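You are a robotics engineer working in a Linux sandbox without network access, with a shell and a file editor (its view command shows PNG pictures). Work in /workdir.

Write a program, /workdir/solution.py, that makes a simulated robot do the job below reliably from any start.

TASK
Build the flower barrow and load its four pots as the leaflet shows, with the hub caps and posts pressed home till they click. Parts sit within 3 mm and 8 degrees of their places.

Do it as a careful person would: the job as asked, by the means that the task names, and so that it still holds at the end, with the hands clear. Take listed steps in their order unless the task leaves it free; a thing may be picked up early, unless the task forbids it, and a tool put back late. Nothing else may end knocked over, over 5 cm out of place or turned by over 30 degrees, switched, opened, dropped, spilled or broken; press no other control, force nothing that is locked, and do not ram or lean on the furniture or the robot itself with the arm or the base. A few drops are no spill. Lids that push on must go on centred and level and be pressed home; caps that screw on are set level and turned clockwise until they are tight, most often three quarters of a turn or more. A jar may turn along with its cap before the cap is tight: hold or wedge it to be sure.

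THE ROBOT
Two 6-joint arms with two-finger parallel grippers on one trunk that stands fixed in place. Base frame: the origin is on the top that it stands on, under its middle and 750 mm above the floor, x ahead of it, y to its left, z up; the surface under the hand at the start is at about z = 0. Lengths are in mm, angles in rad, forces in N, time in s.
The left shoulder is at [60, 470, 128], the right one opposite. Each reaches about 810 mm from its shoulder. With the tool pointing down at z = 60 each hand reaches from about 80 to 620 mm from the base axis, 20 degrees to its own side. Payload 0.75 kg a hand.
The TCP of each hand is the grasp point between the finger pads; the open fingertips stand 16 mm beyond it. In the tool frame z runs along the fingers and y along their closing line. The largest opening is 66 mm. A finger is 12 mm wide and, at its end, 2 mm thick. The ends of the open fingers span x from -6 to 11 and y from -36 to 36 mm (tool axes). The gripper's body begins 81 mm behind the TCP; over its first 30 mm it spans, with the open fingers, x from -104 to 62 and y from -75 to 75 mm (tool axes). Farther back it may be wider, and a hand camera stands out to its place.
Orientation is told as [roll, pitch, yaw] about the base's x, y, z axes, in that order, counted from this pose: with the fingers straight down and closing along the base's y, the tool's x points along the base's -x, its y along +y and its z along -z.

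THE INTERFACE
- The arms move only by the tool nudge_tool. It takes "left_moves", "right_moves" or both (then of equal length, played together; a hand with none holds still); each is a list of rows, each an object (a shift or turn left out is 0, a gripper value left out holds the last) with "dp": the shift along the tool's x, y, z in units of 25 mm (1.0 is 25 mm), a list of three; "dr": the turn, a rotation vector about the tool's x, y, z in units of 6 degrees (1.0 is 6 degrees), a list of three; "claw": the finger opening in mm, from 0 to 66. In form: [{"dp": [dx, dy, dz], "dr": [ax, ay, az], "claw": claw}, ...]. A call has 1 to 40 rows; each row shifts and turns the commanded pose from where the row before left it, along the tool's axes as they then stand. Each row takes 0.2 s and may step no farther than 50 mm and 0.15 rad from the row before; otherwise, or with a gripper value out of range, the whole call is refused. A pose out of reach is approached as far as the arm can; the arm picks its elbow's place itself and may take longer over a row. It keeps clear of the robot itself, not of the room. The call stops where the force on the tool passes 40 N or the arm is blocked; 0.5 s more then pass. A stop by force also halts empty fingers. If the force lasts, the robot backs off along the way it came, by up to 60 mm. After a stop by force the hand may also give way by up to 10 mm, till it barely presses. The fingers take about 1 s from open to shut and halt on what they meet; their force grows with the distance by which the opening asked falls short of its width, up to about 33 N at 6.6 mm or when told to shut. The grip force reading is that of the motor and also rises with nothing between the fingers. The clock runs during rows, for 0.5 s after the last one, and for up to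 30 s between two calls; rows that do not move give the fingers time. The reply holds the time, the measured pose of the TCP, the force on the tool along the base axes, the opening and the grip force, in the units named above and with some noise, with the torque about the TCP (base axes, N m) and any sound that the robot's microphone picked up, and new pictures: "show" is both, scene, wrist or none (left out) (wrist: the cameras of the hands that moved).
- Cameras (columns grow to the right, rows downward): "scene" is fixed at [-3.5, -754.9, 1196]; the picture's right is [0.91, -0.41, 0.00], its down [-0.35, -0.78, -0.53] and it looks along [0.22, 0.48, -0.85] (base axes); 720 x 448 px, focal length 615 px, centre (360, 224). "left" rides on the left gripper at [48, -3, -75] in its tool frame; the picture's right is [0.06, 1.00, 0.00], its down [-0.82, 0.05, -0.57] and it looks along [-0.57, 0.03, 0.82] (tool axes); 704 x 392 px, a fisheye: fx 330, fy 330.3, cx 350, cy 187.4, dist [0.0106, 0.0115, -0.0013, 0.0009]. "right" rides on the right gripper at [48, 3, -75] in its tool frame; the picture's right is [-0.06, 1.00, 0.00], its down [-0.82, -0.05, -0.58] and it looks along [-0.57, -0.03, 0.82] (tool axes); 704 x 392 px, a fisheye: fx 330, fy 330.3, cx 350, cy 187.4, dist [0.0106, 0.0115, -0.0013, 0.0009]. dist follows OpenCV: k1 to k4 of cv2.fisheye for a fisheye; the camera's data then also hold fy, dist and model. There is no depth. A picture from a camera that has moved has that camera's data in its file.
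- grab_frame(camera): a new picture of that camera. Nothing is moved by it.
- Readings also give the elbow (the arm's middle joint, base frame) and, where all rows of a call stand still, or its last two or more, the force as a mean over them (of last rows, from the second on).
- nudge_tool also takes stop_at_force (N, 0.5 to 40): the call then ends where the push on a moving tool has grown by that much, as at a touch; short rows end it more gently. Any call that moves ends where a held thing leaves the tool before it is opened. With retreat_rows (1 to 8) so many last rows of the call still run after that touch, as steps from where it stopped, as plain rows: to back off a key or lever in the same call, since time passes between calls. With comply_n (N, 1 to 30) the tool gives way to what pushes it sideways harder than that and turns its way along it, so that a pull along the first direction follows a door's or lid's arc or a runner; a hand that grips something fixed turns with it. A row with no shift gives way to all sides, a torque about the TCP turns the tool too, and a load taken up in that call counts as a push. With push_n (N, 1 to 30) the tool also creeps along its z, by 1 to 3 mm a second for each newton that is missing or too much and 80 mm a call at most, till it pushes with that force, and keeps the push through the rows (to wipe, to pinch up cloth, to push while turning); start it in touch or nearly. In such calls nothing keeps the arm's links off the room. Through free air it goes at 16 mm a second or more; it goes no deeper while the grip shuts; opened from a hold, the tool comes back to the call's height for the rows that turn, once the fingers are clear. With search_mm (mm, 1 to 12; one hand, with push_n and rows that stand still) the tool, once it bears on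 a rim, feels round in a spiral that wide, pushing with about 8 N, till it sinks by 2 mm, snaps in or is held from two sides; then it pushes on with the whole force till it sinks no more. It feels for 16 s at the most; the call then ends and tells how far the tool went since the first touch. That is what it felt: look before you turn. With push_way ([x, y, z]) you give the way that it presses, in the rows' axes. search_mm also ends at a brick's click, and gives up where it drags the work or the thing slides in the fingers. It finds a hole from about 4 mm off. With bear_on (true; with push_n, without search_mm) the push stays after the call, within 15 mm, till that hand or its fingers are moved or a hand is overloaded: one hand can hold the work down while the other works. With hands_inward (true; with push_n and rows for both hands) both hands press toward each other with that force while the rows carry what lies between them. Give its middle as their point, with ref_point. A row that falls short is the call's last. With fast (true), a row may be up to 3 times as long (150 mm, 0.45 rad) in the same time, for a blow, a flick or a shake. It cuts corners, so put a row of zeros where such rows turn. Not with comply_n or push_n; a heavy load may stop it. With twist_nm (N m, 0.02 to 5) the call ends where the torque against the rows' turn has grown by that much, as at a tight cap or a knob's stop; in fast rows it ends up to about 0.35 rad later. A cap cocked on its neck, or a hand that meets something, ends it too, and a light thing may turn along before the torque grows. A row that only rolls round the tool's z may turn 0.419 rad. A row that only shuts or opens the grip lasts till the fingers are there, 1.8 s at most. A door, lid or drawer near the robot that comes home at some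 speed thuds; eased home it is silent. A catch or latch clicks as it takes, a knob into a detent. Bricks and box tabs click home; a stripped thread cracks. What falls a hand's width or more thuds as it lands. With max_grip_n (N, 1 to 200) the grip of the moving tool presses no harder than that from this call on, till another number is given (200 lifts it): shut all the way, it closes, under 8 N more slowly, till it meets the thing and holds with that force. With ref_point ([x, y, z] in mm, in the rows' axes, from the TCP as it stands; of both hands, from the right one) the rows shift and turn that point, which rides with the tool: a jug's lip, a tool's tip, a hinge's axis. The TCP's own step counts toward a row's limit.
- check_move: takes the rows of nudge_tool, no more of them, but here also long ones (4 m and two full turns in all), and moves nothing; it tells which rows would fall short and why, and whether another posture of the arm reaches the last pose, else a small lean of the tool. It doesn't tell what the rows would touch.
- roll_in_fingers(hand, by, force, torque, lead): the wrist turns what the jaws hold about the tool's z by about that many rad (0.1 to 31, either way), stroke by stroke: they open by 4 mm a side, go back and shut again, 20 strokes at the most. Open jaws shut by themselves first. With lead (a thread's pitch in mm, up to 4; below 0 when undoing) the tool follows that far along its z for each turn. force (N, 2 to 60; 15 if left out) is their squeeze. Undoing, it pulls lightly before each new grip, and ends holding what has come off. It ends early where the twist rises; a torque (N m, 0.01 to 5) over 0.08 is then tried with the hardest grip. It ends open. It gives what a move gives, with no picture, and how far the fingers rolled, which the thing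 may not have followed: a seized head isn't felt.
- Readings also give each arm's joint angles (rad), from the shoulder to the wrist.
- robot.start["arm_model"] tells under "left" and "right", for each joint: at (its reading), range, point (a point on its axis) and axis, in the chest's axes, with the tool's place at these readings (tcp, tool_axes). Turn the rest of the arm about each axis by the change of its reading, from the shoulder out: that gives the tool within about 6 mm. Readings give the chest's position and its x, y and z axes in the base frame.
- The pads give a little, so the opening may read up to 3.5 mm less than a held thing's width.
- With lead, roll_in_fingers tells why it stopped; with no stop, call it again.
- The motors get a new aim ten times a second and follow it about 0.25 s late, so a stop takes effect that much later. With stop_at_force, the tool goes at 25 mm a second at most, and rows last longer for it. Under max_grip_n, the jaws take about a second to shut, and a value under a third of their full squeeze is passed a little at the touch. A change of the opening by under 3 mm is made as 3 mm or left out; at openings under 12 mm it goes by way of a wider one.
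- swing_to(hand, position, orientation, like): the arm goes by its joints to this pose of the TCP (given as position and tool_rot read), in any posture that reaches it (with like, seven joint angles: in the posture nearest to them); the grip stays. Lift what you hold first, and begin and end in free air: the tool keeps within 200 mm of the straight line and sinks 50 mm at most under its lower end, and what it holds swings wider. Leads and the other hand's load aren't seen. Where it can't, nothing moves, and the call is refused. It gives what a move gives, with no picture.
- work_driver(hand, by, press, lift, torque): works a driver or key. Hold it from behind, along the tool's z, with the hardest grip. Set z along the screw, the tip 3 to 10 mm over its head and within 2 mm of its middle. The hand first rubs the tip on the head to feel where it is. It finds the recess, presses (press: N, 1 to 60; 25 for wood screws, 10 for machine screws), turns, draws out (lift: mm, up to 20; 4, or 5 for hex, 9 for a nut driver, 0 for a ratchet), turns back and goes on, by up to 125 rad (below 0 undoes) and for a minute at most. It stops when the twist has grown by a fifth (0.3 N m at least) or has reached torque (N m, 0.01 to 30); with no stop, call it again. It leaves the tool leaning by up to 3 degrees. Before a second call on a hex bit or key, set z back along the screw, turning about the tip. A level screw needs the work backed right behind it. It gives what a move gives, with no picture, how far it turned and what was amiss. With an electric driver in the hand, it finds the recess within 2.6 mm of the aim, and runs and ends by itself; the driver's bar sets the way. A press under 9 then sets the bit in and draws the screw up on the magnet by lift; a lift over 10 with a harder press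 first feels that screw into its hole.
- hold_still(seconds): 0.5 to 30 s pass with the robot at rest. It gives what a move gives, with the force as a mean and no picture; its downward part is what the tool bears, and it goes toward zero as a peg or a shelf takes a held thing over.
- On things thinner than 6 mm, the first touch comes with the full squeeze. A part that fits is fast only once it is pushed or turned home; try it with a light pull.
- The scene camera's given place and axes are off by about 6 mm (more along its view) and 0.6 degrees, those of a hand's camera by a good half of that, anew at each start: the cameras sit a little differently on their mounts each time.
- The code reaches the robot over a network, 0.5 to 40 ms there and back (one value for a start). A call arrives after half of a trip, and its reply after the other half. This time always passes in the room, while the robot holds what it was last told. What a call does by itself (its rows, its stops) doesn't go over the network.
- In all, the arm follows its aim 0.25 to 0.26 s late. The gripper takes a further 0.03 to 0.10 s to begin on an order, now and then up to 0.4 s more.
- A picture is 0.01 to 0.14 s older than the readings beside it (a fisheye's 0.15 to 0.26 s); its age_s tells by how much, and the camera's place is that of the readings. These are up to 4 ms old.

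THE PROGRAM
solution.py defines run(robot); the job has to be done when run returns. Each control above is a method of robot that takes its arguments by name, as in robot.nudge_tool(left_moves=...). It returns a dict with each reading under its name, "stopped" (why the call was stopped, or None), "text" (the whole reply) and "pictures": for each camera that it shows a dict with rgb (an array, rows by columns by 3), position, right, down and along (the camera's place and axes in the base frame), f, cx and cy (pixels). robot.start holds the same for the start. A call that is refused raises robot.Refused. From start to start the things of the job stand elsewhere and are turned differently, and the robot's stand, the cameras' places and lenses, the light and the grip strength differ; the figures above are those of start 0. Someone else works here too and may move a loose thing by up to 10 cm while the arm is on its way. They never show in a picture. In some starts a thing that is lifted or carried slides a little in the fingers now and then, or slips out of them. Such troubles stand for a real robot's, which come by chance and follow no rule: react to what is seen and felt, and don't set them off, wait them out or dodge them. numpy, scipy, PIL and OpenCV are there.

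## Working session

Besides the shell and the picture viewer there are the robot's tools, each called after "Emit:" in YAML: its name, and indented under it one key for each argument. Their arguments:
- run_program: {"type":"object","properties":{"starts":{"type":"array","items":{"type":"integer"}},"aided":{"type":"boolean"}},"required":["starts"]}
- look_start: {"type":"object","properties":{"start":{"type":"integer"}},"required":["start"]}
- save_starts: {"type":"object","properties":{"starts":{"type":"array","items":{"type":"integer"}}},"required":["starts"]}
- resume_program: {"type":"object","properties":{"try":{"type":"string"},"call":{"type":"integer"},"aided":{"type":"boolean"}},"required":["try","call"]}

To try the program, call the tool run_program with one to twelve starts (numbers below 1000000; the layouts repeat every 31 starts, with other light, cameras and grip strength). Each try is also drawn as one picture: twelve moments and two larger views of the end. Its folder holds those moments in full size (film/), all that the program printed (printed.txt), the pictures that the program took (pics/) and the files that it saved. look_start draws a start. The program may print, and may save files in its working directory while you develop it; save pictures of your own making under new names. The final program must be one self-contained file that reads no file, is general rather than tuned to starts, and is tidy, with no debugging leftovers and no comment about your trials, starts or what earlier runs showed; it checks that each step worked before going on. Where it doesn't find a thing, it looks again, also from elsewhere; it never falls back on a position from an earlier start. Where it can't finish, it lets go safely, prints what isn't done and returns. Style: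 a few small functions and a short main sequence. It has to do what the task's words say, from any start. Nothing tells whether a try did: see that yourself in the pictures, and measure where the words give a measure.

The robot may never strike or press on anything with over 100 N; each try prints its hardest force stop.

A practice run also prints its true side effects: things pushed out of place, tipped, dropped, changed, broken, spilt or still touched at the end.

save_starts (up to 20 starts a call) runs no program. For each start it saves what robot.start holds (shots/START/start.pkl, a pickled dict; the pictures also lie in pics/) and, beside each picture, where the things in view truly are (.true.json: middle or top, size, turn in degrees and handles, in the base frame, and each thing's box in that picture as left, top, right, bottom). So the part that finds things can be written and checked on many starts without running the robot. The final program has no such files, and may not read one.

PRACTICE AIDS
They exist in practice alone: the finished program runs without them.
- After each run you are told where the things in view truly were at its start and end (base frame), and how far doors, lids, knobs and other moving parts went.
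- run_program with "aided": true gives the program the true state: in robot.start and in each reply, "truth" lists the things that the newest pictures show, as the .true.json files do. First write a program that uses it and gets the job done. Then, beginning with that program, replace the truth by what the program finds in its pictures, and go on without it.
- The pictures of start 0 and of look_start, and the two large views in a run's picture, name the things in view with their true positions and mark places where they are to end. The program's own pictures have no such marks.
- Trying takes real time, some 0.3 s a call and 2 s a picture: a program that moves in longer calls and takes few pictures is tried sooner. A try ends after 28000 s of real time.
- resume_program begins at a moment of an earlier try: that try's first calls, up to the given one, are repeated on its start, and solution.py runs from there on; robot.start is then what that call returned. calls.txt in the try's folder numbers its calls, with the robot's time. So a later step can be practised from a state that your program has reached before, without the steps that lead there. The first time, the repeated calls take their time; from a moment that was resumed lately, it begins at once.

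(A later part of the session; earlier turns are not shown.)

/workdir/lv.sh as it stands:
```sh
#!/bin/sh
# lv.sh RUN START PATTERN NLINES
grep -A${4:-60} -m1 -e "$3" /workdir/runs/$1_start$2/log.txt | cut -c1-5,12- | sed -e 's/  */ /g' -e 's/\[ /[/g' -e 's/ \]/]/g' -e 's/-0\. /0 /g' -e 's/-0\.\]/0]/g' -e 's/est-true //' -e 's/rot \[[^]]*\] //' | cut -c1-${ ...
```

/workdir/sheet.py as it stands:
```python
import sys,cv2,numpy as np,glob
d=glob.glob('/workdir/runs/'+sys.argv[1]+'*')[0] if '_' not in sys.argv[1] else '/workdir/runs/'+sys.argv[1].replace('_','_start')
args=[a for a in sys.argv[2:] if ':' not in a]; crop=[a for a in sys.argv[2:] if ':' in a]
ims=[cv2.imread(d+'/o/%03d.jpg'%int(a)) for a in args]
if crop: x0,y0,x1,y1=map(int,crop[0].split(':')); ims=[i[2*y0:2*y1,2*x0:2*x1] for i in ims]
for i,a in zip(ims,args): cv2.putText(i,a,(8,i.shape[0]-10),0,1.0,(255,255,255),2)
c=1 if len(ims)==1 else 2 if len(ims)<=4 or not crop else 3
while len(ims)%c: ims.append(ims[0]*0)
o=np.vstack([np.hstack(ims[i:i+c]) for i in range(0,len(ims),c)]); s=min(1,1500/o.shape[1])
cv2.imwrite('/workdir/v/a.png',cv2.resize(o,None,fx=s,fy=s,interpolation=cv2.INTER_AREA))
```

```bash
cd /workdir; ./lv.sh 022 1 "JOB awning" 70 170
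```

```text
 520 === JOB awning real 1020s cpu 39s
 520 do_job awning
 521 move l 16 to [246.5 420. 279.] err [-2. 1.1 1.4] F [2.1 -0.4 2.1] w 17.3 
 521 take_hold right awning [5.7 0. 19.] 59
 522 claw r 66 -> 65.9 F [-1. -0.4 -1.1]
 523 move r 9 to [413.1 -322.9 76.9] err [2.3 3.8 1.9] F [-2.8 -1.2 0.1] w 65.9 
 524 LOOK #118 right
 524 search awning q 0.91 n 464 moved [0.2 -1.2 -0.1 -0.3 0 -0.1] [[1.1 -0.3 0] yaw -0.1 tilt 0.0/0]
 525 move r 5 to [421.6 -326. 31.7] err [2.6 -0.6 1.] F [0.6 0.3 0.3] w 65.9 
 526 move r 1 to [421.6 -326. 31.7] err [-0.2 0.8 -0.5] F [1.1 0.1 1.] w 65.9 
 527 move r 2 to [419.1 -325.3 9.5] err [0.3 0.1 1.1] F [0.8 -0.7 1.] w 65.9 
 528 claw r 0 -> 58.2 F [-1.7 -1.3 4.9]
 529 move r 4 to [419.1 -325.7 23.5] err [-4.6 -1.1 -4.8] F [-0.7 -0.9 -3.2] w 58.2 
 530 move r 3 to [414.5 -326.8 43.7] err [-3.4 -0.7 -3.8] F [-0.1 0. -2.5] w 58.2 
 530 approach
 531 move r 15 to [188.8 -68.6 210.] err [1.6 -2.6 -1.9] F [0.4 0.2 -4.] w 58.2 
 532 LOOK #119 right
 532 sight_load awning q 0.85 n 344 moved [0.4 -0.1 -0.7 -0.1 -0.3 0.] [[0.5 -0.2 0.4] yaw -0.1 tilt 0.6/1]
 532 search body q 0.00 n 0 moved [0. 0. 0. 0. 0. 0.] [[1.1 -0.3 0.] yaw -0.1 tilt 0.0/0]
 532 TROUBLE the body isn't where it was
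 532 back_out
 532 -> back_out None offsets [3. -76.2 52.7] [3. -76.2 51.1]
 532 recover
 533 relax l moved [0.1 0. 0] F [0.4 0.5 0.1] 
 534 claw l 66 -> 65.9 F [0.4 0.6 0.]
 535 relax r moved [0 0.4 0.2] F [1. 1.9 1.] 
 536 claw r 0 -> 58.2 F [1.3 2.4 1.]
 537 move r 2 to [195.1 -73.4 259.5] err [-0.4 -2.2 -2.1] F [-1.1 -3.3 -2.7] w 58.2 
 538 move r 13 to [246.5 -420. 279.] err [0.6 -1.7 1.3] F [2.7 1.8 1.1] w 58.2 
 539 LOOK #120 right
 539 sight_load awning q 0.82 n 331 moved [0.1 -0.1 0. 0.1 0. -0.1] [[0.8 -0.1 -0.1] yaw -0.2 tilt 12.6/12]
 539 survey body
 540 move l 9 to [130.7 178.4 318.8] err [0.3 0.1 3.5] F [-0.6 1.7 -1.9] w 65.9 
 541 LOOK #121 left
 541 find body
 541 search body q 0.36 n 178 moved [-2. 0.1 0 0.1 0.3 -0.1] [[-0.5 0.8 -0.1] yaw -0.2 tilt 0.3/0]
 541 detect body q 0.68 [229.1 -5.5 -0.2] on [[-0.4 0.6 -0.3] yaw -0.2 tilt 0.2/0]
 541 look_at body
 542 move r 11 to [185.6 -110. 208.4] err [-4.3 -3. -0.6] F [-0.7 -2.2 -1.7] w 58.2 
 543 LOOK #122 right
 543 detect body q 0.00 [229.1 -5.5 -0.2] on [[-0.4 0.6 -0.3] yaw -0.2 tilt 0.2/0]
 543 -> LOST [229.1 -5.5 -0.2] [[-0.4 0.6 -0.3] yaw -0.2 tilt 0.2/0]
 544 move l 17 to [347.2 112.3 311.8] err [-0.5 -1.7 0] F [-2.7 3.1 -3.8] w 65.9 
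 545 LOOK #123 left
 545 find body
 545 search body q 0.41 n 201 moved [1.9 1.1 -0.3 -0.2 -0.2 0.1] [[1.7 0.6 -0.5] yaw -0.1 tilt 0.3/0]
 545 detect body q 0.72 [231.2 -5.6 -0.6] on [[1.6 0.7 -0.6] yaw -0.1 tilt 0.2/0]
 545 look_at body
 546 move l 7 to [354.3 77. 158.8] err [0. 0.9 -1.7] F [0.6 0.3 1.2] w 65.9 
 547 LOOK #124 left
 547 detect body q 0.00 [231.2 -5.6 -0.6] on [[1.6 0.7 -0.6] yaw -0.1 tilt 0.2/0]
 547 -> LOST [231.2 -5.6 -0.6] [[1.6 0.7 -0.6] yaw -0.1 tilt 0.2/0]
 548 move r 15 to [261.6 -187.6 306.3] err [0.1 1.1 -1.8] F [-0.1 1. -2.4] w 58.2 
 549 LOOK #125 right
 549 find body
 549 search body q 0.00 n 0 moved [0. 0. 0. 0 0 0.] [[1.6 0.7 -0.6] yaw -0.1 tilt 0.2/0]
 549 detect body q 0.00 [231.2 -5.6 -0.6] on [[1.6 0.7 -0.6] yaw -0.1 tilt 0.2/0]
 549 -> LOST [231.2 -5.6 -0.6] [[1.6 0.7 -0.6] yaw -0.1 tilt 0.2/0]
 550 move r 9 to [433.6 -386. 326.8] err [0.3 0.5 1.4] F [-3.4 -0.2 -4.6] w 58.2 
 551 LOOK #126 right
 551 find body
 551 search body q 0.00 n 0 moved [0. 0. 0. 0 0 0.] [[1.6 0.7 -0.6] yaw -0.1 tilt 0.2/0]
 551 detect body q 0.00 [231.2 -5.6 -0.6] on [[1.6 0.7 -0.6] yaw -0.1 tilt 0.2/0]
 551 -> LOST [231.2 -5.6 -0.6] [[1.6 0.7 -0.6] yaw -0.1 tilt 0.2/0]
 552 move r 8 to [365.4 -168.2 306.5] err [2.8 -0.7 -3.6] F [-4.6 -3.1 -4.5] w 58.2 
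 553 LOOK #127 right
 553 find body
 553 search body q 0.00 n 0 moved [0. 0. 0. 0 0 0.] [[1.6 0.7 -0.6] yaw -0.1 tilt 0.2/0]
 553 detect body q 0.00 [231.2 -5.6 -0.6] on [[1.6 0.7 -0.6] yaw -0.1 tilt 0.2/0]
 553 -> LOST [231.2 -5.6 -0.6] [[1.6 0.7 -0.6] yaw -0.1 tilt 0.2/0]
 554 move l 9 to [334.5 140.4 332.5] err [0 -0.8 -5.8] F [1.1 -2.4 2.4] w 65.9 
```

```bash
cd /workdir; python sheet.py 022_1 119 121 123 124; ls runs/022_start1 runs/022_start20
```

```text
runs/022_start1:
calls.txt
film
film.png
log.txt
o
pics
printed.txt
solution.py
state_114.pkl
state_161.pkl
state_205.pkl
state_249.pkl
state_276.pkl
state_305.pkl
state_335.pkl
state_364.pkl
state_413.pkl
state_415.pkl
state_450.pkl
state_493.pkl
state_520.pkl
state_557.pkl
state_572.pkl
state_588.pkl
state_600.pkl
state_612.pkl
state_628.pkl
state_652.pkl
state_673.pkl
state_681.pkl
state_691.pkl
state_703.pkl
state_713.pkl
state_721.pkl
state_75.pkl

runs/022_start20:
calls.txt
film
film.png
log.txt
o
pics
printed.txt
solution.py
state_126.pkl
state_165.pkl
state_209.pkl
state_257.pkl
state_316.pkl
state_342.pkl
state_370.pkl
state_394.pkl
state_419.pkl
state_469.pkl
state_482.pkl
state_486.pkl
state_531.pkl
state_533.pkl
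state_575.pkl
state_608.pkl
state_644.pkl
state_85.pkl
```

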